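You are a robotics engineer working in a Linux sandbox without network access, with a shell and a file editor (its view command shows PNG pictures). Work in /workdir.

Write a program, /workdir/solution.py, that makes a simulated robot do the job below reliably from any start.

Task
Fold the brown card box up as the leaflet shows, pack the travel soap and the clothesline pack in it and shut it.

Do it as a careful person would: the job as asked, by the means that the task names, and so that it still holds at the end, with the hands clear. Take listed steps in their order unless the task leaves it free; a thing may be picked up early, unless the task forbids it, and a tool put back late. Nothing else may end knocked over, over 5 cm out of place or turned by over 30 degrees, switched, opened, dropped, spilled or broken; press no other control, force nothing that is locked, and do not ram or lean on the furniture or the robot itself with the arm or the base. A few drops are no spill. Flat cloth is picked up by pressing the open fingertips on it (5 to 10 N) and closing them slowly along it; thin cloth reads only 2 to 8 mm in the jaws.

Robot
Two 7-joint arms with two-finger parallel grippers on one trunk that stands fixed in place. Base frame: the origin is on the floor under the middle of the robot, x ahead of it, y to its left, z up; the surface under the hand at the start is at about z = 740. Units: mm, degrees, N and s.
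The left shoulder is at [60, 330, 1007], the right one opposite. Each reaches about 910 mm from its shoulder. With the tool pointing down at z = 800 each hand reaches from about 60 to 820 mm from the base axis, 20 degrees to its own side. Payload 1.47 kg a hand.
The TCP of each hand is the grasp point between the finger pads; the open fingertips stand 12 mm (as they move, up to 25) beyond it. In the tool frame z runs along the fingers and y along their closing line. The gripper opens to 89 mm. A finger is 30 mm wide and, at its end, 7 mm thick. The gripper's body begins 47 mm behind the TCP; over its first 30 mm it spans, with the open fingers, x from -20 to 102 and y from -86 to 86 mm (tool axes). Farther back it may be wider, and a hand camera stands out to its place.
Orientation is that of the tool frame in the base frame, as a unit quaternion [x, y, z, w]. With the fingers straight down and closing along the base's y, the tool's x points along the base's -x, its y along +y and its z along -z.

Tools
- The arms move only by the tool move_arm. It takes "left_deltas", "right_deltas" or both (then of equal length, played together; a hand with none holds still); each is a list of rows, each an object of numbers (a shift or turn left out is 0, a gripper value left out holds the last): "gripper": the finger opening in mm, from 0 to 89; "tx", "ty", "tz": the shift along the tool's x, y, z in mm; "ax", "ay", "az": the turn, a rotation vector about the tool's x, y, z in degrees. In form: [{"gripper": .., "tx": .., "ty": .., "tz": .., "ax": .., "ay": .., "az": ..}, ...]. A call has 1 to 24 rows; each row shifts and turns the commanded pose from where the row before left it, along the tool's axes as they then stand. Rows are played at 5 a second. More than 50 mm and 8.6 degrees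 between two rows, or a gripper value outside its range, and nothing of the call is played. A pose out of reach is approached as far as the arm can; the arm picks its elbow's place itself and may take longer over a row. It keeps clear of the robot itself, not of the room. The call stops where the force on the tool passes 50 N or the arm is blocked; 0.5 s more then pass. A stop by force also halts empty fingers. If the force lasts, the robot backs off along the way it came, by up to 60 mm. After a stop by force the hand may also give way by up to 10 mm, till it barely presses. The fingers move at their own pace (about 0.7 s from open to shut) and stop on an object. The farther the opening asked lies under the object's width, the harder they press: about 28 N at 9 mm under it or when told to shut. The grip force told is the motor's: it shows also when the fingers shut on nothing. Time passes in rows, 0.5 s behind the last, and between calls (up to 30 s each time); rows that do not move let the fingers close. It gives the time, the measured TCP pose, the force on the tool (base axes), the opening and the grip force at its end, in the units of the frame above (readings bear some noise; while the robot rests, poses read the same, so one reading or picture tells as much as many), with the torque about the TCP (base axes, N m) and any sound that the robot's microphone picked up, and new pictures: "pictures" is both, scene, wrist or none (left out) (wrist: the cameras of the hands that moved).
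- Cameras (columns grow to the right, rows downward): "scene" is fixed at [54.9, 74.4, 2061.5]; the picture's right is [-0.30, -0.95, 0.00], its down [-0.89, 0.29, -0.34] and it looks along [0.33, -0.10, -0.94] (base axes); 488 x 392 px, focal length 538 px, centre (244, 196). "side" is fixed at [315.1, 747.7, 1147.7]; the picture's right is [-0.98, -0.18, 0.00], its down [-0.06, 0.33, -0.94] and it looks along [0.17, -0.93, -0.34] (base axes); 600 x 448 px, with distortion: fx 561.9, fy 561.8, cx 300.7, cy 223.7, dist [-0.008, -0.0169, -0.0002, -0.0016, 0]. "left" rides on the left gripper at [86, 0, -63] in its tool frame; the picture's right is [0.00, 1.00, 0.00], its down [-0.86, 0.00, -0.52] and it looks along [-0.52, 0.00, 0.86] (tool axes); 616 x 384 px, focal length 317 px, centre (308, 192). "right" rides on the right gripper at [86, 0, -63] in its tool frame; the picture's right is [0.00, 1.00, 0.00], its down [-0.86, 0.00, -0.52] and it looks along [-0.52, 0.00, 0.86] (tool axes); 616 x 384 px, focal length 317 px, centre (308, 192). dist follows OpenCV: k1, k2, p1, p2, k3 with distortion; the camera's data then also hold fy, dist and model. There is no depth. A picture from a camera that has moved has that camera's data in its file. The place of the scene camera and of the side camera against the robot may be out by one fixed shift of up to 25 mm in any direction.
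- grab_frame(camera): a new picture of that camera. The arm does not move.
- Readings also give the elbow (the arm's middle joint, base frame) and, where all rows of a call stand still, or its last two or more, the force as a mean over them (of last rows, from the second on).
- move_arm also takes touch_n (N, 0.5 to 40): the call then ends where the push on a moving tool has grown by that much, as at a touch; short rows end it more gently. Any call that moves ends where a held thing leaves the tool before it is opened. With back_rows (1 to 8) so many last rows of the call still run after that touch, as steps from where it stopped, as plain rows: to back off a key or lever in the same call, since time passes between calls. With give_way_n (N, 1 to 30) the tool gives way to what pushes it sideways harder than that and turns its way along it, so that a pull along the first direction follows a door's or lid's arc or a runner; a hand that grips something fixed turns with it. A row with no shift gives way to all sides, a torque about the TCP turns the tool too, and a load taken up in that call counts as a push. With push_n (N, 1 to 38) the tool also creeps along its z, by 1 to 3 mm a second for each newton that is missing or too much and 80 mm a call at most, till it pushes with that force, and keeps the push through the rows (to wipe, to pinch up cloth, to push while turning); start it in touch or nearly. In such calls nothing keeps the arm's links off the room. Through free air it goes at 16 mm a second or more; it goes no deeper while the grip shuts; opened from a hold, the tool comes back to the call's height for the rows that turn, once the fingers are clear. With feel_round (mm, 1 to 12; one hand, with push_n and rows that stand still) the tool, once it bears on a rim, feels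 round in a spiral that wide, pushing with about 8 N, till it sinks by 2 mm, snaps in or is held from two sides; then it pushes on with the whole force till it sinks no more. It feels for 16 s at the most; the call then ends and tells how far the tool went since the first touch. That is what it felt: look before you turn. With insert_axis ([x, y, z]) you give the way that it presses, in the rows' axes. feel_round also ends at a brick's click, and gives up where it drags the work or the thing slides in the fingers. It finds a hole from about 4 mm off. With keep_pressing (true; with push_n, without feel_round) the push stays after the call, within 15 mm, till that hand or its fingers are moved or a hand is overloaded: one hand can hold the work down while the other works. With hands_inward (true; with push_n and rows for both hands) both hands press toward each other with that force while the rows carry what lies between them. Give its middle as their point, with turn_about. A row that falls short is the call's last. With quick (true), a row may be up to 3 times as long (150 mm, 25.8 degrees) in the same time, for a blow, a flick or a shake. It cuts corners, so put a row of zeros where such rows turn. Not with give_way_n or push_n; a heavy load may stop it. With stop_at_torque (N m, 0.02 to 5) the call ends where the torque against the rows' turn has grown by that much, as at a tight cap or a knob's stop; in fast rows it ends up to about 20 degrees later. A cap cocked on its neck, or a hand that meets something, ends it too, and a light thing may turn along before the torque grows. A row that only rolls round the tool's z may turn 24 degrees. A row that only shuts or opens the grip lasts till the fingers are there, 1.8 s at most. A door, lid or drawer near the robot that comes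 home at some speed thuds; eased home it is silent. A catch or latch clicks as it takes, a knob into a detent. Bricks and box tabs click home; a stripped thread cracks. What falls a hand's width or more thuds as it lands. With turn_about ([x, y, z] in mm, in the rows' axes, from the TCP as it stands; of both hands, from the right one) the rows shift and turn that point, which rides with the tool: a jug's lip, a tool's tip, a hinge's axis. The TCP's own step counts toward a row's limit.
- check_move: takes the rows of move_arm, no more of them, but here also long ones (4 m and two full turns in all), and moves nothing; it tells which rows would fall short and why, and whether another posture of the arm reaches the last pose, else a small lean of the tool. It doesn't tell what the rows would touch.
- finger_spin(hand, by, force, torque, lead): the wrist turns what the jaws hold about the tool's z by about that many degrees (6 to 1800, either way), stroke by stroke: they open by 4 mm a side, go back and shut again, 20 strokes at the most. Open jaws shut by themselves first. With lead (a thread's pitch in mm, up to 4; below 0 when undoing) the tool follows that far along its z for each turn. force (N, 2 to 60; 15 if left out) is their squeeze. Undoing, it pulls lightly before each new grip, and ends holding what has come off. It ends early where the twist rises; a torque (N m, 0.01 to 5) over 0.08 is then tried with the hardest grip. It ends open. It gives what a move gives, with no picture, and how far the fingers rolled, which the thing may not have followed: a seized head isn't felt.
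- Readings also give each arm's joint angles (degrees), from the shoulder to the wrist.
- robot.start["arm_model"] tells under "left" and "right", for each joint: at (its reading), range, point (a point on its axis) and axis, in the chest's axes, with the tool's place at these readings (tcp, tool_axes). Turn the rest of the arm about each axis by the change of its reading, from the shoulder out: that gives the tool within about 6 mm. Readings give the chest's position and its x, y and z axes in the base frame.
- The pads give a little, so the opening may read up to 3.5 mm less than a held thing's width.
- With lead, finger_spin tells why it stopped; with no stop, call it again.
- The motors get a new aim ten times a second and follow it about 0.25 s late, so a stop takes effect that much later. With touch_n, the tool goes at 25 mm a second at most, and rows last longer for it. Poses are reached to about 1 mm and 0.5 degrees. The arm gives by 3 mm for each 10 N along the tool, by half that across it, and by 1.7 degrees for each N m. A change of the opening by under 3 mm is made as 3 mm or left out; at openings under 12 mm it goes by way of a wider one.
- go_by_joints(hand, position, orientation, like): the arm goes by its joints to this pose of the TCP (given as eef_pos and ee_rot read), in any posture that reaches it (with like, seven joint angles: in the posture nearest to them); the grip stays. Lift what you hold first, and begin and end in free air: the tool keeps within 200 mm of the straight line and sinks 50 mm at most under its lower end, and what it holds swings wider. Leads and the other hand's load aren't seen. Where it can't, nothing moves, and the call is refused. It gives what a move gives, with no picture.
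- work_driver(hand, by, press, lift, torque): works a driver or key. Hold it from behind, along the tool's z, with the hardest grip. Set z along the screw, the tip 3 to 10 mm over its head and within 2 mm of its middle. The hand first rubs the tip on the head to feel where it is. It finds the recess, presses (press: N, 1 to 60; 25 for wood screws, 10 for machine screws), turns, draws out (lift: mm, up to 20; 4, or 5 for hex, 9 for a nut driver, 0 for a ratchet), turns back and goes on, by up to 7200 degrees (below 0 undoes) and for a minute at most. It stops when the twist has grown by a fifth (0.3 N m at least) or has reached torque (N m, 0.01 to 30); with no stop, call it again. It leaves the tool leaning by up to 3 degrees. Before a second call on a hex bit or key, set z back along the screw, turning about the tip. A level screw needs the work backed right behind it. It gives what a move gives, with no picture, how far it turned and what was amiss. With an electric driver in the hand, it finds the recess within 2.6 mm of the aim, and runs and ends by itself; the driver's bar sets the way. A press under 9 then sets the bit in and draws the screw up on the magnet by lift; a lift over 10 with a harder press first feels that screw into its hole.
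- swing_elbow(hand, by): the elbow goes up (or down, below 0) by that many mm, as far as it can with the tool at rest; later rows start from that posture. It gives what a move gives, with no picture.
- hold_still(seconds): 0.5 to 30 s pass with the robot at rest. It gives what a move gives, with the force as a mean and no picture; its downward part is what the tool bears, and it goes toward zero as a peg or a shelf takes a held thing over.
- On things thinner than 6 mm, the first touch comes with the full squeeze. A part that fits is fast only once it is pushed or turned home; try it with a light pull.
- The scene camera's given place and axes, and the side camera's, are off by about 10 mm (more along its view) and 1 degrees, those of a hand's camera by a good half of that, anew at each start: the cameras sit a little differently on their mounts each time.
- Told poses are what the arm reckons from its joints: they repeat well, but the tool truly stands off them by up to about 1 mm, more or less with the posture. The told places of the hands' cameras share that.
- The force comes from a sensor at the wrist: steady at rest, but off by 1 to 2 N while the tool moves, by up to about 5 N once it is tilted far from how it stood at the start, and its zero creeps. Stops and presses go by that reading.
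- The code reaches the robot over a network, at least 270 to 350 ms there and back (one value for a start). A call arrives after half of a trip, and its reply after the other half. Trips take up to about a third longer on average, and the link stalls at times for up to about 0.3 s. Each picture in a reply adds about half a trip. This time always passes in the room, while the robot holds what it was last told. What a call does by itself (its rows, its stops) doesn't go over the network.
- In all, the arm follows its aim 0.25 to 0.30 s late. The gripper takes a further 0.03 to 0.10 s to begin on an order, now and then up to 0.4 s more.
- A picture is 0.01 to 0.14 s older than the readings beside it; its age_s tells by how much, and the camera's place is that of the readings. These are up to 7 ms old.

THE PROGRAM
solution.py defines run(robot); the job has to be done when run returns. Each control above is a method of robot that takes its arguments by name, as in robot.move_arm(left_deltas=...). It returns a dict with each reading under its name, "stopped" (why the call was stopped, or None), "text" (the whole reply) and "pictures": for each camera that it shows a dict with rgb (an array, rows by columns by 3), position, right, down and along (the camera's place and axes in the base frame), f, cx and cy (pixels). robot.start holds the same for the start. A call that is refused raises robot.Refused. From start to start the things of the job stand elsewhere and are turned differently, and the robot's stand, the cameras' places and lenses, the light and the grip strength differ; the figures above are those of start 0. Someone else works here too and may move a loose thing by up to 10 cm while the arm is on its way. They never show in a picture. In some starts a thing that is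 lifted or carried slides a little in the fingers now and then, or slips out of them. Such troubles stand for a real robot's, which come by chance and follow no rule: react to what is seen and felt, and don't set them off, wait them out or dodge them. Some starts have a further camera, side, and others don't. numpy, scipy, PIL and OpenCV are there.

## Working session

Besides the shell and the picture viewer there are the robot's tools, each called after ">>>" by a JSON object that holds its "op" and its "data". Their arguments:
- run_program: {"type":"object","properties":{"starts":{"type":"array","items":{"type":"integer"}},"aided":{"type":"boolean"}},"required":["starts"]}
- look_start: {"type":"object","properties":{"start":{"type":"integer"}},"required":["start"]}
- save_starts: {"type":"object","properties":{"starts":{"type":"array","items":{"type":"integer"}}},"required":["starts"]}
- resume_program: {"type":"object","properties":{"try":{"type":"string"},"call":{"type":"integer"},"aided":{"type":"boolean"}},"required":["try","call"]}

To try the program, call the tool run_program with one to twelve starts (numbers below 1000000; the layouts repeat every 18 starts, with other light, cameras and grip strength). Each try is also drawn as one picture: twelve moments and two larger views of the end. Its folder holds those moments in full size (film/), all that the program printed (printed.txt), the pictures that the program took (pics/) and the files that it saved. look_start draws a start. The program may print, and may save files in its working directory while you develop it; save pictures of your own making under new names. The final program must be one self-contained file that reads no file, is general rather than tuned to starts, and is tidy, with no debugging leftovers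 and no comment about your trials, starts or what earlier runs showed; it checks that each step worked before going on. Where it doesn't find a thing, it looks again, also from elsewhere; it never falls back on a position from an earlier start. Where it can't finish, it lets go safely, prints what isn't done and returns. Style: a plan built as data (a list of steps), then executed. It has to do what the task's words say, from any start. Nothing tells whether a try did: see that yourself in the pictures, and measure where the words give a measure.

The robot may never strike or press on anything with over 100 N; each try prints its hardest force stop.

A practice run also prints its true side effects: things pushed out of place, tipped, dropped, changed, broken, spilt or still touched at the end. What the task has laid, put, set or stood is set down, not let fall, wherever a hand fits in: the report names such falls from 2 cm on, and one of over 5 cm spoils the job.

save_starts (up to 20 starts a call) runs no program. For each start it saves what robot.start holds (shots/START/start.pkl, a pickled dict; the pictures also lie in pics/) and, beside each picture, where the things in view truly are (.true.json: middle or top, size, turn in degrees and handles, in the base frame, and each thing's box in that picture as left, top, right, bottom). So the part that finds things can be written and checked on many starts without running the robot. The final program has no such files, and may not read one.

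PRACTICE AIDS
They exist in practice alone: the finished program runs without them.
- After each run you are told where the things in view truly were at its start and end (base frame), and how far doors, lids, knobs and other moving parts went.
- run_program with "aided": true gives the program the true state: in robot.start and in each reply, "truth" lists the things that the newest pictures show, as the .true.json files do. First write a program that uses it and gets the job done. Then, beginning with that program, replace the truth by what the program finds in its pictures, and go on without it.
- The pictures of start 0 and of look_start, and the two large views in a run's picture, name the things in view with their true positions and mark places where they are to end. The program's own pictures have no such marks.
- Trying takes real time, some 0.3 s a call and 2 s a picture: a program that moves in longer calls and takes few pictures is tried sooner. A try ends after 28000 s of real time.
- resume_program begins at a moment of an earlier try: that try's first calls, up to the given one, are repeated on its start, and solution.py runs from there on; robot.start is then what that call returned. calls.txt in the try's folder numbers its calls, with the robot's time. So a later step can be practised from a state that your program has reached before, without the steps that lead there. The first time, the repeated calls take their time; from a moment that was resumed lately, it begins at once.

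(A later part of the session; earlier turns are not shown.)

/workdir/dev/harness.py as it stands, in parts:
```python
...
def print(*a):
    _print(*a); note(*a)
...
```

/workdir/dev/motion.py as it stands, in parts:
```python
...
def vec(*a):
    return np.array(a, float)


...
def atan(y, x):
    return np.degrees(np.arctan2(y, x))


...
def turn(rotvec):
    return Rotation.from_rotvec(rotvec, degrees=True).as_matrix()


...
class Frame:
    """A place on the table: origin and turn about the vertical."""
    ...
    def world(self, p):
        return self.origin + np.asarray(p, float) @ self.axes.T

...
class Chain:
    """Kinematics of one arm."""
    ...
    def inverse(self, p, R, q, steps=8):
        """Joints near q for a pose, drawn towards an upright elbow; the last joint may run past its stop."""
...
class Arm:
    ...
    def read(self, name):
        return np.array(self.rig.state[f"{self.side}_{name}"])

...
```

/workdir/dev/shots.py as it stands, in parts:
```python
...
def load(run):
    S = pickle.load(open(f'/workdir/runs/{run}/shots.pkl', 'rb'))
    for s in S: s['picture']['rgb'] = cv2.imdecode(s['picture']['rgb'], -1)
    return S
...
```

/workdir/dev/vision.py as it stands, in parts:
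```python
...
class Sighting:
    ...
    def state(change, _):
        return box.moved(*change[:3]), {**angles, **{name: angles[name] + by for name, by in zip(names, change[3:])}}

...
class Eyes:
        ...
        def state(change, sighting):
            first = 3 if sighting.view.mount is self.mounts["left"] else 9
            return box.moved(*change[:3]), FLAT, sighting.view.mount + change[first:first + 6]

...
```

```bash
cd /workdir && grep -v "stops so far" runs/034_start18/trace.txt | cut -c1-240 | awk '/## roll the front/,0' | head -90
```

```text
# ## roll the front wall over the ears | call 153 t 398 | R=86 L=88 rb=86 lb=85 rf=86 lf=86 box 496,-149,179
154 move ['push_n', 'keep_pressing', 'insert_axis'] r [-1.3 39.3  3.5] d[ 0.2 -0.1 -0. ] F[ 1.3  2.9 30.3] w0.0 q4=135 q7=75 R=86 L=88 rb=86 lb=85 rf=86 lf=86 box 496,-149,179
155 move  l [   0.1 -224.   100.1] d[-0.1 -0.  -0.1] F[ 0.   0.  -0.3] w0.0 q4=117 q7=16 R=86 L=88 rb=86 lb=85 rf=86 lf=86 box 496,-149,179
156 move ['touch_n'] l [   0.2 -223.8   25.2] d[-0.2 -0.2 -0.2] F[-0.1 -0.  -0.2] w0.0 q4=119 q7=10 R=86 L=88 rb=86 lb=85 rf=86 lf=86 box 496,-149,179
157 move  l [  -0.2 -219.7    8.7] d[ 0.2 -0.3 -0.7] F[ 0.  -0.2 -0.1] w0.0 q4=116 q7=13 R=86 L=88 rb=86 lb=85 rf=86 lf=86 box 496,-149,179
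158 move  l [   1.2 -218.9    0. ] d[ 0.3 -0.1 -3.3] F[ 3.8 -1.1  7.9] w0.0 q4=117 q7=13 R=86 L=88 rb=86 lb=85 rf=86 lf=86 box 496,-149,179
159 move  l [   1.2 -218.9   -0.1] d[ 1.9 -0.5 -2.9] F[-1.   0.1  4.5] w0.0 q4=117 q7=13 R=86 L=88 rb=86 lb=85 rf=86 lf=86 box 496,-149,179
160 move  l [   1.1 -207.4   -0.2] d[ 1.5  2.1 -2.4] F[ 1.7 -4.7  7.4] w0.0 q4=116 q7=14 R=86 L=88 rb=86 lb=85 rf=86 lf=86 box 496,-149,179
161 move  l [   1.1 -207.    -0.1] d[ 1.4  4.5 -0.5] F[ 0.6 -7.1  4.1] w0.0 q4=115 q7=15 R=86 L=88 rb=86 lb=85 rf=86 lf=86 box 496,-149,179
162 move  l [   1.  -206.5    6.1] d[1.  5.9 1.8] F[-1.4 -7.   0.1] w0.0 q4=115 q7=16 R=86 L=88 rb=86 lb=85 rf=86 lf=86 T=2 I=2 box 496,-149,179
163 move  l [   0.9 -204.8   14.9] d[0.5 6.4 1.5] F[ 0.3 -8.7  0.7] w0.0 q4=115 q7=16 R=86 L=88 rb=86 lb=85 rf=86 lf=86 F=2 T=5 I=5 box 496,-149,179
164 move  l [   0.8 -201.8   25.1] d[1.2 7.  1.3] F[ 0.6 -9.   1.7] w0.0 q4=114 q7=17 R=86 L=88 rb=86 lb=85 rf=86 lf=86 F=2 T=10 I=10 box 496,-149,179
165 move  l [   0.9 -194.    38.4] d[ 2.   6.2 -0.2] F[-0.5 -8.1  2.8] w0.0 q4=113 q7=18 R=86 L=88 rb=86 lb=85 rf=86 lf=86 F=2 T=19 I=17 box 496,-149,179
166 move  l [   0.9 -177.6   52.6] d[ 2.6  3.6 -2. ] F[-1.1 -5.3  3.8] w0.0 q4=111 q7=20 R=86 L=88 rb=86 lb=85 rf=86 lf=86 T=40 I=20 box 496,-149,179
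167 move  l [  -0.5 -223.9    4.7] d[ 0.5 -0.1 -0.7] F[ 0.1  0.3 -0.2] w0.0 q4=119 q7=9 R=86 L=87 rb=86 lb=85 rf=86 lf=86 T=15 I=4 box 496,-149,179
168 move  l [  -0.3 -102.6   95.9] d[ 0.3 51.5 -3.5] F[ 0.3 -1.4  1. ] w0.0 q4=99 q7=25 R=86 L=87 rb=86 lb=85 rf=86 lf=86 F=60 T=40 I=14 box 496,-149,179
169 move  l [ -0.3 -50.9  93.8] d[ 0.3 -0.2 -1.4] F[-0.2 -1.   0.9] w0.0 q4=89 q7=29 R=85 L=87 rb=86 lb=85 rf=92 lf=91 F=90 T=35 I=12 box 496,-149,179
170 move  l [ -0.4 -80.1 118.3] d[ 0.4 -0.3 -2.8] F[-0.3 -0.1  1.5] w43.5 q4=94 q7=27 R=85 L=87 rb=86 lb=85 rf=90 lf=90 F=89 T=37 I=13 box 496,-149,179
171 move  l [ -0.2 -76.1 105.6] d[ 0.8 -1.2 -3.1] F[-0.3  0.5  3.3] w49.6 q4=94 q7=27 R=85 L=87 rb=86 lb=85 rf=93 lf=91 F=90 T=47 I=17 box 496,-149,179
172 move  l [ -0.1 -74.3  89.8] d[ 0.8  0.1 -3.3] F[-0.2 -0.1  2.8] w56.8 q4=94 q7=26 R=86 L=87 rb=86 lb=85 rf=94 lf=93 F=90 T=65 I=18 box 496,-149,179
173 move  l [ -0.3 -68.8  75.6] d[ 1.  -1.2 -4. ] F[-0.5  0.2  3.6] w54.4 q4=94 q7=26 R=88 L=88 rb=86 lb=85 rf=96 lf=94 F=90 T=80 I=21 box 496,-149,179
174 move  l [ -0.1 -67.3  63.2] d[ 0.8 -1.3 -4.1] F[0.1 0.6 4. ] w46.2 q4=94 q7=26 R=90 L=90 rb=86 lb=85 rf=94 lf=93 F=90 T=96 I=23 box 496,-149,179
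175 move  l [ -0.7 -68.3  52.7] d[ 1.3 -1.8 -4.6] F[-0.4  0.8  4.1] w42.2 q4=94 q7=26 R=90 L=90 rb=86 lb=85 rf=93 lf=93 F=90 T=98 I=37 box 496,-149,179
176 move  l [ -0.3 -70.2  46.8] d[ 0.9 -1.5 -4.5] F[ 0.  -0.4  4.7] w36.7 q4=95 q7=26 R=90 L=90 rb=86 lb=85 rf=92 lf=92 F=90 T=98 I=44 box 496,-149,179
177 move  l [ -1.  -73.8  44.7] d[ 1.   0.8 -3.9] F[ 1.5 -3.5  6.1] w28.9 q4=95 q7=26 R=90 L=90 rb=86 lb=85 rf=91 lf=91 F=90 T=98 I=55 box 496,-149,179
178 move  l [  0.5 -76.5  43. ] d[-0.5  0.5 -1. ] F[-1.   0.8  0. ] w25.5 q4=96 q7=25 R=90 L=90 rb=86 lb=85 rf=90 lf=90 F=89 T=97 I=62 box 496,-149,179
#    >> 178 stopped in row 1 (left hand): the held thing left the tool; the commanded pose is now the measured one
179 move  l [  0.5 -76.5  43. ] d[-0.5  0.5 -1. ] F[ 1.4 -1.8  1.9] w25.5 q4=96 q7=25 R=90 L=90 rb=86 lb=85 rf=90 lf=90 F=89 T=97 I=62 box 496,-149,179
180 move  l [  0.2 -78.2  43.2] d[-0.2 -0.8  0.9] F[ 1.1  2.6 -2.1] w22.1 q4=96 q7=24 R=90 L=90 rb=86 lb=85 rf=90 lf=90 F=89 T=90 I=73 box 496,-149,179
181 move  l [  0.4 -81.2  45. ] d[-0.4 -0.3  2. ] F[-0.5  3.9 -5.7] w16.0 q4=96 q7=24 R=90 L=90 rb=86 lb=85 rf=90 lf=90 F=89 T=75 I=96 box 496,-149,179
182 move  l [ -2.2 -84.1  48.2] d[2.2 0.6 0.7] F[-0.7 -0.  -0.2] w9.5 q4=96 q7=25 R=90 L=90 rb=86 lb=85 rf=90 lf=90 F=90 T=74 I=106 box 497,-149,179
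#    >> 182 stopped in row 1 (right hand): the force on the tool passed its limit at 50 N (the readings are from after the stop); the commanded pose is now the measured one
# roll the front wall over the ears: the left arm fell short: stopped in row 1 (right hand): the force on the tool passed its limit at 50 N (the readings are from after the stop); the commanded pose is now the measured one
183 move  l [497.4 -65.5  20.8] d[3.2 0.3 3. ] F[ 0.  -0.1  0. ] w19.0 q4=97 q7=25 R=90 L=90 rb=86 lb=85 rf=90 lf=90 F=90 T=80 I=100 box 497,-148,179
184 move  l [498.9 -66.1 147.8] d[1.8 0.9 2.2] F[ 0.2 -0.1 -0.3] w19.0 q4=90 q7=30 R=90 L=90 rb=86 lb=85 rf=90 lf=90 F=90 T=80 I=99 box 497,-148,179
185 move  l [ -0.1 -83.6 199.9] d[-0.3  0.4  0.1] F[ 0.1  0.3 -0.1] w19.0 q4=88 q7=31 R=90 L=90 rb=86 lb=85 rf=90 lf=90 F=90 T=80 I=99 box 497,-148,179
186 move  l [  0.6 -60.6 200.1] d[-0.6 -0.6 -0.1] F[0.  0.  0.3] w88.4 q4=83 q7=116 R=90 L=90 rb=86 lb=85 rf=90 lf=90 F=90 T=80 I=99 box 497,-148,179
#    >> 186 heard: click, click
187 grab ['camera'] R=90 L=90 rb=86 lb=85 rf=90 lf=90 F=90 T=80 I=99 box 497,-148,179
#    fit[26] 496,-146,178.9 d[ 1.2 -2.1 -0.1] q=0.28 F=-2.2/90 T=0.0/80 I=0.0/99 0.8s
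188 move ['push_n', 'keep_pressing', 'insert_axis'] r [-1.7 38.7  3.5] d[0.4 0.6 0.1] F[ 1.9 -0.6 31. ] w0.0 q4=136 q7=74 R=90 L=90 rb=86 lb=85 rf=90 lf=90 F=90 T=80 I=99 box 497,-148,179
189 move ['push_n', 'keep_pressing', 'insert_axis'] r [-1.7 38.7  3.5] d[ 0. -0. -0.] F[ 1.8  2.9 31. ] w0.0 q4=136 q7=74 R=90 L=90 rb=86 lb=85 rf=90 lf=90 F=90 T=80 I=99 box 497,-148,179
190 move  l [  -0.2 -224.1  101. ] d[ 0.2  0.1 -1. ] F[-0.   0.4 -0.3] w0.0 q4=117 q7=17 R=90 L=90 rb=86 lb=85 rf=90 lf=90 F=90 T=80 I=99 box 497,-148,179
191 move ['touch_n'] l [   0.3 -224.9   25.1] d[-0.3  0.9 -0.1] F[ 0.  -0.3  0.2] w0.0 q4=120 q7=11 R=90 L=90 rb=86 lb=85 rf=90 lf=90 F=90 T=80 I=99 box 497,-148,179
192 move  l [  -1.1 -221.1    8.4] d[ 1.1  1.1 -0.4] F[-0.3 -0.9  0.6] w0.0 q4=118 q7=14 R=90 L=90 rb=86 lb=85 rf=90 lf=90 F=90 T=80 I=99 box 497,-148,179
193 move  l [   1.6 -218.6   -0.2] d[ 0.8  1.1 -2.8] F[ 2.7 -1.1  5.2] w0.0 q4=118 q7=14 R=90 L=90 rb=86 lb=85 rf=90 lf=90 F=90 T=80 I=99 box 497,-148,179
194 move  l [   2.  -207.6   -0. ] d[ 2.1  3.1 -3.4] F[ 1.  -2.9  6.1] w0.0 q4=116 q7=15 R=90 L=90 rb=86 lb=85 rf=90 lf=90 F=90 T=80 I=99 box 497,-148,179
195 move  l [   3.3 -201.7   -0. ] d[ 0.5  0.7 -1.6] F[-0.1 -0.8  2. ] w0.0 q4=116 q7=16 R=90 L=90 rb=86 lb=85 rf=90 lf=90 F=90 T=80 I=99 box 497,-148,179
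196 move  l [   3.3 -197.4   -0.1] d[ 0.5  0.8 -1.3] F[ 1.  -0.7  2.1] w0.0 q4=116 q7=16 R=90 L=90 rb=86 lb=85 rf=90 lf=90 F=90 T=80 I=99 box 497,-148,179
197 move  l [   3.7 -193.3   -0.1] d[ 0.8  0.9 -1.2] F[-0.3 -0.5  1.7] w0.0 q4=115 q7=16 R=90 L=90 rb=86 lb=85 rf=90 lf=90 F=90 T=80 I=99 box 497,-148,179
198 move  l [   4.2 -189.3   -0.1] d[ 0.2  1.2 -1. ] F[ 0.8 -1.   2.4] w0.0 q4=115 q7=17 R=90 L=90 rb=86 lb=85 rf=90 lf=90 F=90 T=80 I=99 box 497,-148,179
199 move  l [   4.2 -185.     0.2] d[ 0.6  1.  -1.1] F[ 0.3  0.4 -0.6] w0.0 q4=114 q7=17 R=90 L=90 rb=86 lb=85 rf=90 lf=90 F=90 T=80 I=99 box 497,-148,179
200 move  l [  -0.9 -221.3    8.6] d[ 0.9  1.3 -0.6] F[ 0.3  0.6 -0.5] w0.0 q4=118 q7=13 R=90 L=90 rb=86 lb=85 rf=90 lf=90 F=90 T=80 I=99 box 497,-148,179
201 move  l [   0.4 -219.    -0.3] d[ 1.8  1.5 -2.9] F[ 0.  -1.3  3.5] w0.0 q4=118 q7=13 R=90 L=90 rb=86 lb=85 rf=90 lf=90 F=90 T=80 I=99 box 497,-148,179
202 move  l [   0.4 -207.7   -0.2] d[ 2.2  3.4 -3.6] F[ 1.  -4.   7.4] w0.0 q4=116 q7=14 R=90 L=90 rb=86 lb=85 rf=90 lf=90 F=90 T=80 I=99 box 497,-148,179
203 move  l [   0.8 -202.3   -0.1] d[ 1.3  1.3 -1.4] F[ 0.2 -1.7  2.6] w0.0 q4=116 q7=15 R=90 L=90 rb=86 lb=85 rf=90 lf=90 F=90 T=80 I=99 box 497,-148,179
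204 move  l [   0.6 -199.1   -0.1] d[ 1.6  1.8 -1.1] F[-0.3 -1.4  2.6] w0.0 q4=115 q7=15 R=90 L=90 rb=86 lb=85 rf=90 lf=90 F=90 T=80 I=99 box 497,-148,179
205 move  l [   0.9 -194.1   -0.1] d[ 1.1  0.9 -0.6] F[ 0.1 -0.1 -0.1] w0.0 q4=115 q7=16 R=90 L=90 rb=86 lb=85 rf=90 lf=90 F=90 T=80 I=99 box 497,-148,179
206 move  l [   1.6 -190.1    0.1] d[ 1.   1.2 -1.5] F[ 0.1 -0.4  1.6] w0.0 q4=114 q7=16 R=90 L=90 rb=86 lb=85 rf=90 lf=90 F=90 T=80 I=99 box 497,-148,179
207 move  l [   1.1 -186.2   -0. ] d[ 1.7  1.6 -1.3] F[ 0.2 -1.4  2.5] w0.0 q4=114 q7=17 R=90 L=90 rb=86 lb=85 rf=90 lf=90 F=90 T=80 I=99 box 497,-148,179
208 move  l [  -1.3 -221.1    8.1] d[ 1.3  1.1 -0.1] F[0.1 0.1 0. ] w0.0 q4=118 q7=14 R=90 L=90 rb=86 lb=85 rf=90 lf=90 F=90 T=80 I=99 box 497,-148,179
209 move  l [   0.8 -219.2    0.1] d[ 1.8  1.5 -2.8] F[ 1.4 -1.4  3.8] w0.0 q4=118 q7=14 R=90 L=90 rb=86 lb=85 rf=90 lf=90 F=90 T=80 I=99 box 497,-148,179
210 move  l [   1.2 -207.2   -0. ] d[ 2.6  2.9 -3.5] F[ 0.4 -3.8  6.9] w0.0 q4=116 q7=15 R=90 L=90 rb=86 lb=85 rf=90 lf=90 F=90 T=80 I=99 box 497,-148,179
211 move  l [   2.5 -202.1   -0. ] d[ 0.5  1.  -1.3] F[ 1.6 -1.8  4. ] w0.0 q4=116 q7=16 R=90 L=89 rb=86 lb=85 rf=90 lf=90 F=90 T=80 I=99 box 497,-148,179
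212 move  l [   2.9 -198.2   -0. ] d[ 0.8  1.1 -0.6] F[ 0.1 -0.1  0.2] w0.0 q4=116 q7=16 R=90 L=89 rb=86 lb=85 rf=90 lf=90 F=90 T=80 I=99 box 497,-148,179
213 move  l [   3.  -194.    -0.1] d[ 1.2  1.2 -1.1] F[ 0.1 -1.   1.8] w0.0 q4=115 q7=16 R=90 L=89 rb=86 lb=85 rf=90 lf=90 F=90 T=80 I=99 box 497,-148,179
214 move  l [   3.5 -190.3   -0.2] d[ 0.9  1.5 -0.9] F[ 0.3 -1.3  2.3] w0.0 q4=115 q7=17 R=90 L=89 rb=86 lb=85 rf=90 lf=90 F=90 T=80 I=99 box 497,-148,179
215 move  l [   3.1 -185.8    0.5] d[ 1.5  1.  -1.4] F[ 0.2 -0.2 -0.1] w0.0 q4=114 q7=17 R=90 L=89 rb=86 lb=85 rf=90 lf=90 F=90 T=80 I=99 box 497,-148,179
216 move  l [  -1.1 -220.5    8.5] d[ 1.1  0.5 -0.5] F[ 0.1 -0.2 -0.1] w0.0 q4=118 q7=14 R=90 L=89 rb=86 lb=85 rf=90 lf=90 F=90 T=80 I=99 box 497,-148,179
217 move  l [   1.  -219.    -0.2] d[ 1.4  0.8 -2.9] F[ 0.3 -1.6  5.5] w0.0 q4=118 q7=13 R=90 L=89 rb=86 lb=85 rf=90 lf=90 F=90 T=80 I=99 box 497,-148,179
218 move  l [   0.6 -207.6   -0. ] d[ 1.9  2.7 -2.8] F[-0.  -4.1  6.9] w0.0 q4=116 q7=15 R=90 L=89 rb=86 lb=85 rf=90 lf=90 F=90 T=80 I=99 box 497,-148,179
219 move  l [   1.1 -202.4   -0. ] d[ 0.4  0.6 -0.5] F[-0.2 -0.2  0.4] w0.0 q4=116 q7=15 R=90 L=89 rb=86 lb=85 rf=90 lf=90 F=90 T=80 I=99 box 497,-148,179
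220 move  l [   1.4 -198.3   -0.1] d[ 0.5  0.9 -0.9] F[ 0.3 -1.4  2.5] w0.0 q4=115 q7=16 R=90 L=89 rb=86 lb=85 rf=90 lf=90 F=90 T=80 I=99 box 497,-148,179
221 move  l [   1.6 -194.3   -0.1] d[ 0.5  0.8 -0.6] F[ 0.4 -1.4  2.8] w0.0 q4=115 q7=16 R=90 L=89 rb=86 lb=85 rf=90 lf=90 F=90 T=80 I=99 box 497,-148,179
222 move  l [   2.  -190.2    0.1] d[ 0.1  0.7 -0.3] F[-0.1 -0.3  0. ] w0.0 q4=114 q7=16 R=90 L=89 rb=86 lb=85 rf=90 lf=90 F=90 T=80 I=99 box 497,-148,179
223 move  l [   1.7 -185.9   -0.1] d[ 0.9  0.6 -0.8] F[-0.8 -0.6  1.5] w0.0 q4=114 q7=17 R=90 L=89 rb=86 lb=85 rf=90 lf=90 F=90 T=80 I=99 box 497,-148,179
# roll the front wall over the ears: a panel could not be lifted off the table
224 move  l [496.9  47.  150.3] d[ 0.9  0.1 -0.3] F[ 0.   0.  -0.1] w0.0 q4=108 q7=25 R=90 L=89 rb=86 lb=85 rf=90 lf=90 F=90 T=80 I=99 box 497,-148,179
225 move  l [   2.4 -191.6  200. ] d[0.3 0.2 0. ] F[-0.1 -0.1 -0.1] w0.0 q4=106 q7=26 R=90 L=89 rb=86 lb=85 rf=90 lf=90 F=90 T=80 I=99 box 497,-148,179
226 move  l [ -0.8 -61.8 200.5] d[ 0.8  0.2 -0.5] F[-0.1 -0.1 -0.2] w88.4 q4=83 q7=115 R=90 L=89 rb=86 lb=85 rf=90 lf=90 F=90 T=80 I=99 box 497,-148,179
227 grab ['camera'] R=90 L=89 rb=86 lb=85 rf=90 lf=90 F=90 T=80 I=99 box 497,-148,179
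#    fit[27] 499,-146,178.8 d[-1.8 -2.  -0.2] q=0.36 F=-5.6/90 T=0.0/80 I=0.0/99 0.9s
228 move ['push_n', 'keep_pressing', 'insert_axis'] r [-1.9 38.3  3.6] d[ 0.2  0.4 -0.1] F[ 0.4  4.9 30.1] w0.0 q4=136 q7=74 R=90 L=89 rb=86 lb=85 rf=90 lf=90 F=90 T=80 I=99 box 497,-148,179
229 move  l [   0.2 -224.1  100. ] d[-0.2  0.1 -0. ] F[-0.1 -0.   0.1] w0.0 q4=117 q7=16 R=90 L=89 rb=86 lb=85 rf=90 lf=90 F=90 T=80 I=99 box 497,-148,179
230 move ['touch_n'] l [  -0.5 -224.6   25.1] d[ 0.5  0.6 -0.1] F[ 0.  -0.2  0. ] w0.0 q4=119 q7=10 R=90 L=89 rb=86 lb=85 rf=90 lf=90 F=90 T=80 I=99 box 497,-148,179
231 move  l [  -1.  -220.4    8.2] d[ 1.   0.4 -0.2] F[0. 0. 0.] w0.0 q4=117 q7=13 R=90 L=89 rb=86 lb=85 rf=90 lf=90 F=90 T=80 I=99 box 497,-148,179
232 move  l [   1.4 -219.    -0.2] d[ 0.9  0.6 -2.6] F[ 0.9 -1.3  5.4] w0.0 q4=117 q7=13 R=90 L=89 rb=86 lb=85 rf=90 lf=90 F=90 T=80 I=99 box 497,-148,179
233 move  l [   1.6 -206.5   -0.1] d[ 1.1  1.5 -2.6] F[ 0.9 -4.1  6.5] w0.0 q4=116 q7=14 R=90 L=89 rb=86 lb=85 rf=90 lf=90 F=90 T=80 I=99 box 497,-148,179
234 move  l [   2.3 -202.2   -0.1] d[ 0.1  0.3 -0.8] F[-0.3 -1.5  2.4] w0.0 q4=115 q7=15 R=90 L=89 rb=86 lb=85 rf=90 lf=90 F=90 T=80 I=99 box 497,-148,179
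235 move  l [   2.2 -197.9    0.1] d[ 0.1 -0.1 -0.6] F[ 0.8 -1.7  2.9] w0.0 q4=115 q7=15 R=90 L=89 rb=86 lb=85 rf=90 lf=90 F=90 T=80 I=99 box 497,-148,179
```

```bash
cd /workdir && grep -v "stops so far" runs/034_start22/trace.txt | cut -c1-250 | awk '/## fold the left front ear/,0' | head -40; grep -h "^## slide\|^## measure" runs/034_*/log.txt | cut -c1-150
```

```text
# ## fold the left front ear in | call 127 t 322 | R=88 L=87 rb=87 lb=86 rf=-13 lf=-12 box 483,-282,178
128 move  l [-134.  -119.    91.1] d[-0.  -2.3 -1.1] F[-0.2  0.5 -0.1] w0.0 q4=36 q7=123 R=88 L=87 rb=87 lb=86 rf=-13 lf=-12 box 483,-282,178
129 move ['touch_n'] l [-133.3 -119.6   19.4] d[-0.7 -1.7  0.6] F[-0.2 -0.1  0. ] w0.0 q4=43 q7=121 R=88 L=87 rb=87 lb=86 rf=-13 lf=-12 box 483,-282,178
130 move  l [-33.1 -77.9   9.4] d[-16.8  19.5   0.6] F[ 0.  -0.7  0.1] w0.0 q4=72 q7=126 R=88 L=90 rb=87 lb=86 rf=-13 lf=115 box 483,-282,178
131 move  l [-49.1 -57.4   9.2] d[-0.8 -1.   0.8] F[ 0.3 -0.3 -0.2] w0.0 q4=60 q7=128 R=88 L=81 rb=87 lb=86 rf=-13 lf=146 box 483,-282,178
132 hold ['seconds'] R=88 L=80 rb=87 lb=86 rf=-13 lf=146 box 483,-282,178
133 move  l [ -51.9 -118.2    9. ] d[-0.8 -1.3  1. ] F[-0.2 -0.1  0. ] w0.0 q4=78 q7=122 R=88 L=80 rb=87 lb=86 rf=-13 lf=86 box 483,-282,178
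134 move  l [ -51.9 -118.6   80. ] d[0.  0.4 0. ] F[-0.4 -0.3  0. ] w0.0 q4=76 q7=124 R=88 L=80 rb=87 lb=86 rf=-13 lf=86 box 483,-282,178
135 move  l [-52.2 -86.1  80.1] d[ 0.2  0.8 -0.1] F[-0.1  0.1  0.2] w0.0 q4=41 q7=134 R=88 L=80 rb=87 lb=86 rf=-13 lf=86 box 483,-282,178
136 move  l [-52.4 -85.7  80.6] d[ 0.4  0.4 -0.6] F[-0.5  0.1  0.2] w0.0 q4=41 q7=134 R=88 L=82 rb=87 lb=86 rf=-13 lf=85 box 483,-282,178
137 move  l [-51.6 -85.6 154.6] d[-0.7 -0.2 41.9] F[-0.3 -0.1  0.1] w0.0 q4=22 q7=135 R=88 L=82 rb=87 lb=86 rf=-13 lf=85 box 483,-282,178
#    >> 137 left hand out of reach, approached as far as the arm can: row 3 (row 3: the arm is stretched; short by 5.0 mm and 0.0 degrees)
# fold the left front ear in: the left arm fell short: out of reach
138 move  l [ 536.4 -196.1  138.3] d[ 1.  -1.3 11.7] F[0.2 0.3 0. ] w0.0 q4=23 q7=135 R=88 L=82 rb=87 lb=86 rf=-13 lf=85 box 483,-282,178
#    >> 138 left hand out of reach, approached as far as the arm can: row 2 (row 2: the arm is stretched; short by 5.0 mm and 0.0 degrees)
139 move  l [-134.8 -121.7   90.9] d[ 0.8  0.4 -0.9] F[ 0.2 -0.2 -0.4] w0.0 q4=38 q7=124 R=88 L=82 rb=87 lb=86 rf=-13 lf=85 box 483,-282,178
140 move ['touch_n'] l [-134.9 -121.1   19.9] d[ 0.9 -0.2  0.1] F[-0.4 -0.1  0.4] w0.0 q4=43 q7=122 R=88 L=82 rb=87 lb=86 rf=-13 lf=85 box 483,-282,178
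141 move  l [-34.1 -82.2   9.7] d[-18.7  25.    0.3] F[-0.1 -0.1  0.2] w0.0 q4=73 q7=128 R=88 L=82 rb=87 lb=86 rf=-13 lf=110 box 483,-282,178
142 move  l [-54.2 -58.2  10.1] d[ 1.5  1.  -0.1] F[ 0.2 -0.3  0.9] w0.0 q4=58 q7=129 R=88 L=79 rb=87 lb=86 rf=-13 lf=150 box 483,-282,178
143 hold ['seconds'] R=88 L=79 rb=87 lb=86 rf=-13 lf=150 box 483,-282,178
144 move  l [ -53.9 -119.6   11.1] d[ 1.2  0.1 -1.1] F[-0.5  0.2  0.6] w0.0 q4=78 q7=123 R=88 L=79 rb=87 lb=86 rf=-13 lf=89 box 483,-282,178
145 move  l [ -53.9 -120.4   79.4] d[0.  0.8 0.6] F[-0.6 -0.1  0.3] w0.0 q4=76 q7=125 R=88 L=79 rb=87 lb=86 rf=-13 lf=89 box 483,-282,178
146 move  l [-52.3 -87.   79.6] d[0.3 1.7 0.4] F[-0.4  0.2  0.9] w0.0 q4=40 q7=134 R=88 L=79 rb=87 lb=86 rf=-13 lf=89 box 483,-282,178
147 move  l [-52.  -86.   79.7] d[-0.   0.7  0.3] F[-0.6  0.1  0.4] w0.0 q4=40 q7=134 R=88 L=86 rb=87 lb=86 rf=-13 lf=89 box 483,-282,178
148 move  l [-50.6 -87.3 168.4] d[-1.5  1.2 28.1] F[-0.6  0.1  0.4] w0.0 q4=21 q7=135 R=88 L=86 rb=87 lb=86 rf=-13 lf=89 box 483,-282,178
#    >> 148 left hand out of reach, approached as far as the arm can: row 4 (row 4: the arm is stretched; short by 10.0 mm and 0.0 degrees)
# fold the left front ear in: the left arm fell short: out of reach
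149 move  l [ 534.5 -194.6  148.6] d[ 1.9 -1.1  1.4] F[ 0.3 -0.1  0.5] w0.0 q4=28 q7=135 R=88 L=86 rb=87 lb=86 rf=-13 lf=89 box 483,-282,178
150 move  l [-135.1 -119.8   92.3] d[ 1.1 -1.5 -2.3] F[-0.7  0.1  0.6] w0.0 q4=35 q7=124 R=88 L=86 rb=87 lb=86 rf=-13 lf=89 box 483,-282,178
151 move ['touch_n'] l [-135.5 -119.8   21.1] d[ 1.5 -1.5 -1.1] F[0.4 0.2 0.1] w0.0 q4=41 q7=123 R=88 L=86 rb=87 lb=86 rf=-13 lf=89 box 483,-282,178
152 move  l [-35.3 -78.8  10.6] d[-20.3  22.6  -0.6] F[0.4 0.  0. ] w0.0 q4=72 q7=130 R=88 L=84 rb=87 lb=86 rf=-13 lf=114 box 483,-282,178
153 move  l [-57.4 -56.1  11.2] d[ 1.7 -0.1 -1.2] F[ 1.  -0.1  0.1] w0.0 q4=56 q7=131 R=88 L=76 rb=87 lb=86 rf=-13 lf=154 box 483,-282,178
154 hold ['seconds'] R=88 L=76 rb=87 lb=86 rf=-13 lf=154 box 483,-282,178
155 move  l [ -54.2 -118.8   10.9] d[ 1.6 -0.7 -0.9] F[ 0.4  0.  -0.4] w0.0 q4=77 q7=126 R=88 L=76 rb=87 lb=86 rf=-13 lf=92 box 483,-282,178
156 move  l [ -54.1 -119.8   80.4] d[-0.1  1.  -0.4] F[ 0.2  0.1 -0.4] w0.0 q4=76 q7=126 R=88 L=76 rb=87 lb=86 rf=-13 lf=92 box 483,-282,178
157 move  l [-52.1 -86.1  79.4] d[0.1 0.8 0.6] F[ 0.4  0.1 -0.4] w0.0 q4=42 q7=136 R=88 L=76 rb=87 lb=86 rf=-13 lf=92 box 483,-282,178
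158 move  l [-51.8 -86.3  80. ] d[-0.2  1.  -0. ] F[ 0.   0.  -0.3] w0.0 q4=41 q7=136 R=88 L=78 rb=87 lb=86 rf=-13 lf=92 box 483,-282,178
159 move  l [-51.  -87.4 158.8] d[-0.8  1.1 37.7] F[ 0.   0.  -0.1] w0.0 q4=24 q7=136 R=88 L=78 rb=87 lb=86 rf=-13 lf=92 box 483,-282,178
#    >> 159 left hand out of reach, approached as far as the arm can: row 4 (row 4: the arm is stretched; short by 19.0 mm and 0.0 degrees)
# fold the left front ear in: the left arm fell short: out of reach
## slide the card into reach of both hands | call 6 t 9 |  box 532,-72,149
## measure the cameras' mounts on the card | call 26 t 58 |  box 494,-148,179
## slide the card into reach of both hands | call 6 t 9 |  box 495,-295,165
## measure the cameras' mounts on the card | call 25 t 55 |  box 482,-281,178
## slide the card into reach of both hands | call 6 t 10 |  box 512,-176,144
## measure the cameras' mounts on the card | call 26 t 60 |  box 539,-177,178
## slide the card into reach of both hands | call 6 t 9 |  box 384,-176,159
## slide the card into reach of both hands | call 6 t 9 |  box 380,-285,-180
## measure the cameras' mounts on the card | call 17 t 37 |  box 442,-294,-179
## slide the card into reach of both hands | call 6 t 11 |  box 521,-115,157
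## measure the cameras' mounts on the card | call 25 t 60 |  box 494,-148,179
```

```bash
cd /workdir && for r in runs/034_start{18,22,26,33,34}; do echo $r; grep -v "stops so far" $r/trace.txt | awk '/## slide the card/,/## measure/' | grep -v grab | cut -c1-230 | tail -9; done; cat dev/sum.sh
```

```text
runs/034_start18
#    fit[7] 501,-141,174.0 d[ 0.5  0.1 -0. ] q=0.34 0.1s
19 move  l [   0.4 -175.8   89.5] d[-0.4  0.8  0.5] F[-0.6 -0.1 -0.4] w0.0 q4=107 q7=103  box 502,-141,174
20 move ['touch_n'] l [   0.7 -175.3   12.9] d[-0.7  0.3  1.1] F[ 0.4 -0.1  0.1] w0.0 q4=109 q7=99  box 502,-141,174
21 move  r [  1.  169.9  89.1] d[-1.   0.1  0.9] F[0.4 0.  0.1] w0.0 q4=136 q7=98  box 502,-141,174
22 move ['touch_n'] r [  0.5 170.1  13.6] d[-0.5 -0.1  0.4] F[-0.4  0.2 -0.1] w0.0 q4=138 q7=89  box 502,-141,174
23 move  l [  31.2 -163.5   18.8] d[-1.3 -0.3  1.2] F[ 0.3 -0.1  0. ] w0.0 q4=114 q7=106 r [ -6.2 179.2  19.8] d[-0.2  0.1  0.2] F[-0.4  0.1 -0.3] w0.0 q4=137 q7=82  box 494,-148,179
24 move  l [  -0.7 -175.4  240.9] d[ 0.7  0.4 -0.9] F[ 0.3 -0.3 -0.1] w88.4 q4=102 q7=118 r [  0.1 170.  240.3] d[-0.1  0.  -0.3] F[-0.3  0.1 -0.2] w88.4 q4=124 q7=96  box 494,-148,179
#    fit[9] 493,-149,178.7 d[ 1.3  0.7 -0.3] q=0.35 0.1s
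# ## measure the cameras' mounts on the card | call 26 t 58 |  box 494,-148,179
runs/034_start22
#    fit[7] 487,-282,175.4 d[-0.  -0.5  0.4] q=0.33 0.1s
18 move  l [   0.6 -174.6   88.8] d[-0.6 -0.4  1.2] F[ 0.6  0.1 -0.1] w0.0 q4=86 q7=128  box 487,-283,175
19 move ['touch_n'] l [   0.9 -175.    13.3] d[-0.9 -0.   0.7] F[-0.4  0.1 -0.1] w0.0 q4=89 q7=128  box 487,-283,175
20 move  r [ -0.4 170.4  89.6] d[ 0.4 -0.4  0.4] F[0.1 0.  0.3] w0.0 q4=135 q7=74  box 487,-283,175
21 move ['touch_n'] r [  0.5 170.4  13.5] d[-0.5 -0.4  0.5] F[-0.2  0.1 -0.1] w0.0 q4=136 q7=59  box 487,-283,175
22 move  l [  27.7 -177.    19. ] d[-0.5  0.1  1. ] F[-0.4  0.2  0. ] w0.0 q4=95 q7=133 r [  0.  166.6  19.1] d[-0.3  0.4  0.9] F[-0.3  0.2 -0.4] w0.0 q4=136 q7=57  box 482,-281,178
23 move  l [   0.8 -175.   241. ] d[-0.8  0.  -1. ] F[-0.4 -0.1  0.1] w88.8 q4=81 q7=134 r [ -0.1 169.5 240.5] d[ 0.1  0.5 -0.5] F[-0.1  0.1 -0.4] w88.8 q4=123 q7=84  box 482,-281,178
#    fit[9] 481,-280,177.8 d[ 1.2 -1.2 -0.2] q=0.34 0.1s
# ## measure the cameras' mounts on the card | call 25 t 55 |  box 482,-281,178
runs/034_start26
#    fit[7] 541,-178,173.5 d[-0.5  0.7  0.5] q=0.33 0.1s
19 move  l [   0.1 -175.5   89.7] d[-0.1  0.5  0.3] F[-0.2  0.2  0.6] w0.0 q4=92 q7=107  box 541,-177,173
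20 move ['touch_n'] l [   0.1 -176.1   13.3] d[-0.1  1.1  0.7] F[ 0.3 -0.1 -0.2] w0.0 q4=94 q7=105  box 541,-177,173
21 move  r [  0.3 170.4  89.6] d[-0.3 -0.4  0.4] F[ 0.1 -0.1  0.1] w0.0 q4=128 q7=90  box 541,-177,173
22 move ['touch_n'] r [  0.6 170.4  13.7] d[-0.6 -0.4  0.3] F[-0.  -0.6 -0.2] w0.0 q4=130 q7=82  box 541,-177,173
23 move  l [  27.4 -173.9   19.3] d[-0.2  0.2  0.7] F[ 0.7 -0.  -0.3] w0.0 q4=101 q7=113 r [-11.5 169.2  19.4] d[-0.4 -0.1  0.6] F[ 0.4  0.1 -0.3] w0.0 q4=127 q7=76  box 539,-177,178
24 move  l [  -0.5 -176.7  240.7] d[ 0.5  1.7 -0.7] F[ 0.3 -0.3 -0.1] w88.8 q4=88 q7=117 r [  0.3 170.  240.6] d[-0.3  0.  -0.6] F[ 0.2 -0.4 -0.6] w88.8 q4=114 q7=88  box 539,-177,178
#    fit[9] 539,-178,178.3 d[0.2 0.7 0.3] q=0.33 0.1s
# ## measure the cameras' mounts on the card | call 26 t 60 |  box 539,-177,178
runs/034_start33
#    fit[5] 379,-286,179.7 d[ 0.6  0.8 -0.3] q=0.34 0.1s
10 move  l [  -0.7 -174.4   90.7] d[ 0.7 -0.6 -0.7] F[ 0.  -0.1  0.5] w0.0 q4=108 q7=142  box 380,-285,-180
11 move ['touch_n'] l [  -0.6 -175.    14.4] d[ 0.6  0.  -0.4] F[-0.   0.1 -0.2] w0.0 q4=111 q7=141  box 380,-285,-180
12 move  r [  0.5 170.   89.9] d[-0.5  0.   0.1] F[-0.   0.3 -0.6] w0.0 q4=152 q7=55  box 380,-285,-180
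13 move ['touch_n'] r [  0.3 170.1  14.2] d[-0.3 -0.1 -0.2] F[-0.1 -0.5  0.7] w0.0 q4=155 q7=67  box 380,-285,-180
14 move  l [ -66.3 -167.5   19.6] d[-0.3  0.3  0.4] F[ 0.  -0.1 -0.6] w0.0 q4=98 q7=136 r [-67.6 177.7  19.7] d[-1.   0.1  0.3] F[0.5 0.  0.5] w0.0 q4=141 q7=83  box 442,-294,-179
15 move  l [  -1.1 -174.2  240.8] d[ 1.1 -0.8 -0.8] F[-0.1 -0.1 -0.7] w88.8 q4=83 q7=138 r [ -0.1 170.5 240.3] d[ 0.1 -0.5 -0.3] F[ 0.1 -0.2  0.3] w88.8 q4=127 q7=60  box 442,-294,-179
#    fit[7] 441,-295,180.2 d[ 0.9  0.8 -0.8] q=0.34 0.1s
# ## measure the cameras' mounts on the card | call 17 t 37 |  box 442,-294,-179
runs/034_start34
#    fit[7] 501,-145,174.7 d[-0.1  0.9 -0.3] q=0.35 0.1s
18 move  l [  -0.4 -176.    89.5] d[0.4 1.  0.5] F[ 0.2 -0.3  0. ] w0.0 q4=107 q7=100  box 501,-144,175
19 move ['touch_n'] l [  -0.3 -175.9   12.9] d[0.3 0.9 1.1] F[-0.5 -0.  -0.1] w0.0 q4=108 q7=95  box 501,-144,175
20 move  r [  0.8 170.2  89.6] d[-0.8 -0.2  0.4] F[-0.1  0.2  0. ] w0.0 q4=136 q7=97  box 501,-144,175
21 move ['touch_n'] r [  1.  170.3  14.4] d[-1.  -0.3 -0.4] F[ 0.  -0.2  0.2] w0.0 q4=138 q7=91  box 501,-144,175
22 move  l [  27.8 -169.1   19.3] d[-0.2  1.   0.7] F[0.1 0.6 0. ] w0.0 q4=114 q7=103 r [ -3.8 175.2  20.4] d[-0.3  0.2 -0.4] F[ 0.1 -0.2  0.1] w0.0 q4=137 q7=85  box 494,-148,179
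23 move  l [  -0.8 -174.8  240.4] d[ 0.8 -0.2 -0.4] F[-0.   0.4  0.1] w88.9 q4=102 q7=114 r [ -0.8 170.2 239.4] d[ 0.8 -0.2  0.6] F[ 0.  -0.1  0. ] w88.9 q4=123 q7=94  box 494,-148,179
#    fit[9] 494,-148,178.6 d[ 0.2  0.4 -0.4] q=0.34 0.1s
# ## measure the cameras' mounts on the card | call 25 t 60 |  box 494,-148,179
#!/bin/bash
# summary of the last N runs: failures and notes with their step, and the end line
cd /workdir; for d in $(ls -d runs/* | tail -${1:-1}); do echo "== $d"; cut -c1-${2:-190} $d/log.txt | grep -v -e 'held thing left' -e '^Not done' -e '^The box is' | awk '/^##/{last=$0; next} {if(last)print last; last=""; print} END{print last}' | head -${3:-24}; done
```

```bash
cd /workdir && cat dev/vt.py | head -40; cat dev/sub.py dev/build.sh dev/shots.py; cat > /tmp/t1.py <<'E'
import pickle, numpy as np
exec(open('/workdir/dev/motion.py').read())
np.set_printoptions(precision=1, suppress=True, linewidth=200)
S=pickle.load(open('/workdir/runs/034_start28/shots.pkl','rb')); M=pickle.load(open('/workdir/runs/034_start28/state.pkl','rb'))[0]['model']
for s in S:
    print(s['call'], s['side'], np.array(s['state']['right_joint angles']), np.array(s['state']['right_eef_pos']))
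s=[s for s in S if s['call']==23][0]['state']
ch=Chain(M,'right'); q=np.array(s['right_joint angles']); p0=np.array(s['right_eef_pos']); R0=Rotation.from_quat(s['right_ee_rot']).as_matrix()
b=Frame((386,-177,740),159); p1=b.world((0,170,240)); 
for part in np.linspace(0,1,7)[1:]:
    q=ch.inverse(p0+(p1-p0)*part, R0@turn(Z*111*part), q); print(q)
E
python /tmp/t1.py
```

```text
import sys, time; sys.path.insert(0,'/workdir/dev')
from shots import *
exec(''.join(open(f'/workdir/dev/{n}.py').read() for n in ('motion','box','model','vision')))
np.set_printoptions(precision=1, suppress=True, linewidth=200)
SHORT = {'right side': 'R', 'left side': 'L', 'right back ear': 'rb', 'left back ear': 'lb', 'right front ear': 'rf', 'left front ear': 'lf',
         'front wall': 'F', 'wall top': 'T', 'inner wall': 'I', 'back wall': 'B', 'lid': 'D', 'right wing': 'rw', 'left wing': 'lw', 'flap': 'fl'}
FLAT0 = dict.fromkeys(PANELS, 0.0)
def tbox(s):
    b = s['truth']['brown card box']; return Frame((*b['centre'][:2], 740), b['yaw'])
def tang(s):
    return {n: (s['truth'][SHORT[n]]['now'] if SHORT.get(n) in s['truth'] else 0.0) for n in PANELS}
def views_of(S):
    col, mounts, out = {}, {'left': np.zeros(6), 'right': np.zeros(6)}, []
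    for s in S:
        p = s['picture']
        col.setdefault(s['side'], np.median(np.log(p['rgb'][:200].reshape(-1, 3) + 4.0), axis=0))
        out.append(View(p, col[s['side']], mounts[s['side']]))
    return out, mounts
def overlay(view, box, angles, k=2, text=''):
    s = Sighting(view, box, angles, 2); im = cv2.resize(view.picture['rgb'], None, fx=k, fy=k, interpolation=cv2.INTER_CUBIC)
    px = (s.pixels(box, angles) + .5) * k - .5
    for p, kind, m, v in zip(px, s.kind, s.merit.max(1), s.valid[:, 2]):
        c = [(0, 0, 255), (255, 0, 255), (0, 200, 0), (0, 255, 255)][kind] if v else (128, 128, 128)
        a, b = p[0] + (p[1] - p[0]) * .25, p[0] + (p[1] - p[0]) * .75
        cv2.line(im, tuple(np.round(a * 16).astype(int)), tuple(np.round(b * 16).astype(int)), c, 1, cv2.LINE_AA, 4)
        if v and m < 0: cv2.circle(im, tuple(np.round((a + b) / 2).astype(int)), 4, (255, 0, 0), 1)
    return label(im, f'{text} q={s.quality():.2f}')
RUNS = ['032_start5'] + [f'033_start{k}' for k in (2, 4, 9, 11, 13, 15)]
class FakeRig:
    class A:
        def __init__(s, side): s.side = side
    def __init__(s, S): s.arms = [s.A('left'), s.A('right')]; s.S = S; s.i = 0
    def do(s, call, camera): return {'pictures': {camera: s.S[s.i]['picture']}}
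def eyes_of(S):
    rig = FakeRig(S); eyes = Eyes(rig); V = []
    for rig.i, s in enumerate(S): V.append(eyes.take(rig.A(s['side'])))
    return eyes, V
def err(b, s):
    t = tbox(s); return np.r_[t.local(b.origin)[:2], wrap(b.yaw - t.yaw)]
def slide_idx(S): return [i for i, s in enumerate(S) if s['step'].startswith('slide')]
def sub(path, a, b):
    path = '/workdir/dev/' + path
    s = open(path).read(); assert s.count(a) == 1, (path, a, s.count(a)); open(path, 'w').write(s.replace(a, b))
#!/bin/bash
cd /workdir; cat dev/motion.py dev/box.py dev/model.py dev/vision.py dev/moves.py dev/job.py "$@" > solution.py; python3 -m py_compile solution.py
import pickle, cv2, numpy as np, sys
def load(run):
    S = pickle.load(open(f'/workdir/runs/{run}/shots.pkl', 'rb'))
    for s in S: s['picture']['rgb'] = cv2.imdecode(s['picture']['rgb'], -1)
    return S
def montage(ims, path, cols=3, scale=1.0):
    ims = [cv2.resize(i, None, fx=scale, fy=scale, interpolation=cv2.INTER_AREA if scale < 1 else cv2.INTER_CUBIC) for i in ims]
    while len(ims) % cols: ims.append(np.zeros_like(ims[0]))
    cv2.imwrite(path, np.vstack([np.hstack(ims[i:i+cols]) for i in range(0, len(ims), cols)])[..., ::-1])
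def label(im, t):
    im = im.copy(); cv2.putText(im, t, (4, 16), cv2.FONT_HERSHEY_SIMPLEX, 0.55, (255, 0, 0), 2); return im
2 left [  67.5  -55.9  -33.6  123.2  -28.7  105.5 -141.3] [ 329.9 -329.7 1119.3]
3 right [  67.5  -55.9  -33.6  123.2  -28.7  105.5 -141.3] [ 329.9 -329.7 1119.3]
5 left [ 44.3  16.7 -53.3  86.2  13.6  84.4  -9.3] [ 590.5 -329.7 1068.9]
6 right [ 44.3  16.7 -53.3  86.2  13.6  84.4  -9.3] [ 590.5 -329.7 1068.9]
8 left [ 27.2 -47.7 -22.2 150.8 -17.3  74.9 127.5] [ 323.2 -335.7  979.1]
9 right [ 27.2 -47.7 -22.2 150.8 -17.3  74.9 127.5] [ 323.2 -335.7  979.1]
19 left [ 119.7  -82.1  -31.8  117.   -45.6  133.4 -100.3] [ 331.1 -290.3 1119.8]
20 right [ 119.7  -82.1  -31.8  117.   -45.6  133.4 -100.3] [ 331.1 -290.3 1119.8]
22 left [125.1 -46.4 -84.2  83.2 -47.   99.1  34.4] [ 589.9 -290.8 1071.1]
23 right [125.1 -46.4 -84.2  83.2 -47.   99.1  34.4] [ 589.9 -290.8 1071.1]
26 left [ 109.1 -109.6  -38.4  141.   -58.5  136.2 -175.7] [ 326.  -338.2  977.7]
27 right [ 109.1 -109.6  -38.4  141.   -58.5  136.2 -175.7] [ 326.  -338.2  977.7]
34 left [ 114.2  -73.   -36.2  118.5  -42.2  122.6 -104.1] [ 328.9 -250.1 1119.5]
35 right [ 114.2  -73.   -36.2  118.5  -42.2  122.6 -104.1] [ 328.9 -250.1 1119.5]
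37 left [130.6 -32.4 -99.2  83.9 -32.   90.2  29.9] [ 590.1 -250.  1070.4]
38 right [130.6 -32.4 -99.2  83.9 -32.   90.2  29.9] [ 590.1 -250.  1070.4]
40 left [ 41.  -52.3 -32.7 149.6 -25.8  78.6 135.6] [ 325.9 -336.8  978. ]
41 right [ 41.  -52.3 -32.7 149.6 -25.8  78.6 135.6] [ 325.9 -336.8  978. ]
[120.2 -64.9 -65.2  95.  -61.1 110.2  64.8]
[118.9 -78.5 -55.1 105.6 -66.9 119.4  91.5]
[119.9 -91.1 -47.  115.  -69.6 129.1 117.6]
[ 124.6 -103.8  -38.1  123.2  -69.9  140.6  144.9]
[ 133.6 -115.5  -27.3  129.9  -65.9  153.3  175.6]
[ 142.5 -123.3  -17.7  135.3  -54.4  162.1  210.8]
```

```bash
cd /workdir && cat > /tmp/t2.py <<'E'
import pickle, numpy as np, glob
exec(open('/workdir/dev/motion.py').read())
np.set_printoptions(precision=0, suppress=True, linewidth=200)
for run in ('034_start33','034_start34','034_start26'):
    S=pickle.load(open(f'/workdir/runs/{run}/shots.pkl','rb')); print(run); out_=[]
    for s in S:
        st=s['state']; side=s['side']; sg=1 if side=='left' else -1
        q=np.array(st[side+'_joint angles']); p=np.array(st[side+'_eef_pos']); R=Rotation.from_quat(st[side+'_ee_rot']).as_matrix()
        out=(p-vec(60,330*sg,0))*(1,1,0); rel=atan(out@R[:,1],out@R[:,0])
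        out_.append(f"{side[0]}{sg*rel:.0f}/{q[6]:.0f}({q[2]:.0f})")
    print(' '.join(out_))
E
python /tmp/t2.py; grep -ho "q7=-\?[0-9]*" runs/034_start{33,34,26}/trace.txt | cut -d= -f2 | sort -n | awk '{a[NR]=$1} END{print a[1],a[2],a[3],a[10],a[NR-10],a[NR-1],a[NR]}'
```

```text
034_start33
l-133/-135(7) r-180/144(33) l29/29(-3) r0/8(49) l144/143(-3) r69/53(32) l140/138(-6) r71/60(43) l140/138(-6) r70/59(43) l-126/-117(34) r156/134(49) l49/51(4) r-21/-24(34) l147/145(-8) r84/71(45) r84/78(25) r84/76(28) r84/76(28) r83/77(25) r88/81(27) l147/145(-5) l146/144(-7) l146/144(-7) l147/143(-10) l148/144(-9) r80/67(42) r79/64(44) l144/144(-3) r71/62(45) r71/63(42) r71/63(42) r71/60(51) l139/137(-5) r80/53(58) l135/135(5) l135/136(6) r83/55(57) l143/144(3) l127/127(-2) l127/127(-2) r83/55(57) l139/139(1) l143/144(2) l139/139(1) l133/132(-5)
034_start34
l-133/-129(-16) r-180/-151(-29) l29/21(-30) r-0/-4(-32) l95/82(-42) r122/128(-25) l125/114(-57) r91/95(-24) l125/114(-57) r91/94(-21) l123/112(-56) r93/96(-21) l-142/-145(-23) r-180/-158(-53) l34/21(-48) r1/2(-40) l135/115(-58) r105/106(-26) r106/107(-26) r105/106(-26) r106/107(-30) r105/107(-45) r109/110(-42) l133/113(-56) l132/112(-57) l132/113(-56) l132/113(-56) l134/116(-54) r97/98(-9) r97/97(-3) l135/116(-55) r89/90(-11) r89/90(-10) r89/90(-11) r89/89(-2) l127/112(-59) r97/95(11) l109/116(-51) l110/107(-52) r101/98(13) l133/121(-43) l106/96(-53) l106/90(-47) r100/98(14) l128/120(-38) l133/123(-34) l127/120(-37) l119/110(-52)
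034_start26
l-133/-133(1) r-180/-142(-34) l29/27(-9) r-0/-8(-51) l87/83(-14) r129/142(-30) l125/118(-27) r88/88(-33) l125/117(-29) r88/88(-32) l123/115(-28) r89/89(-32) l-143/-141(6) r177/146(-109) l33/28(-19) r-3/-11(-63) l133/121(-32) r102/78(-86) r102/78(-86) r101/79(-85) r101/79(-84) r101/87(-77) r105/89(-74) l132/122(-28) l132/121(-30) l131/121(-30) l131/121(-31) l133/122(-30) r95/95(-16) r95/95(-7) l132/124(-25) r89/88(-10) r88/87(-13) r88/88(-14) r88/88(-5) l125/119(-23) r95/95(8) l112/111(-20) l113/108(-22) r99/99(10) l130/126(-14) l109/104(-20) l110/103(-18) l109/104(-21) l112/107(-20) r98/98(10) l125/122(-13) l130/126(-11) l125/122(-13) l118/113(-21)
-161 -160 -158 -153 144 146 147
```

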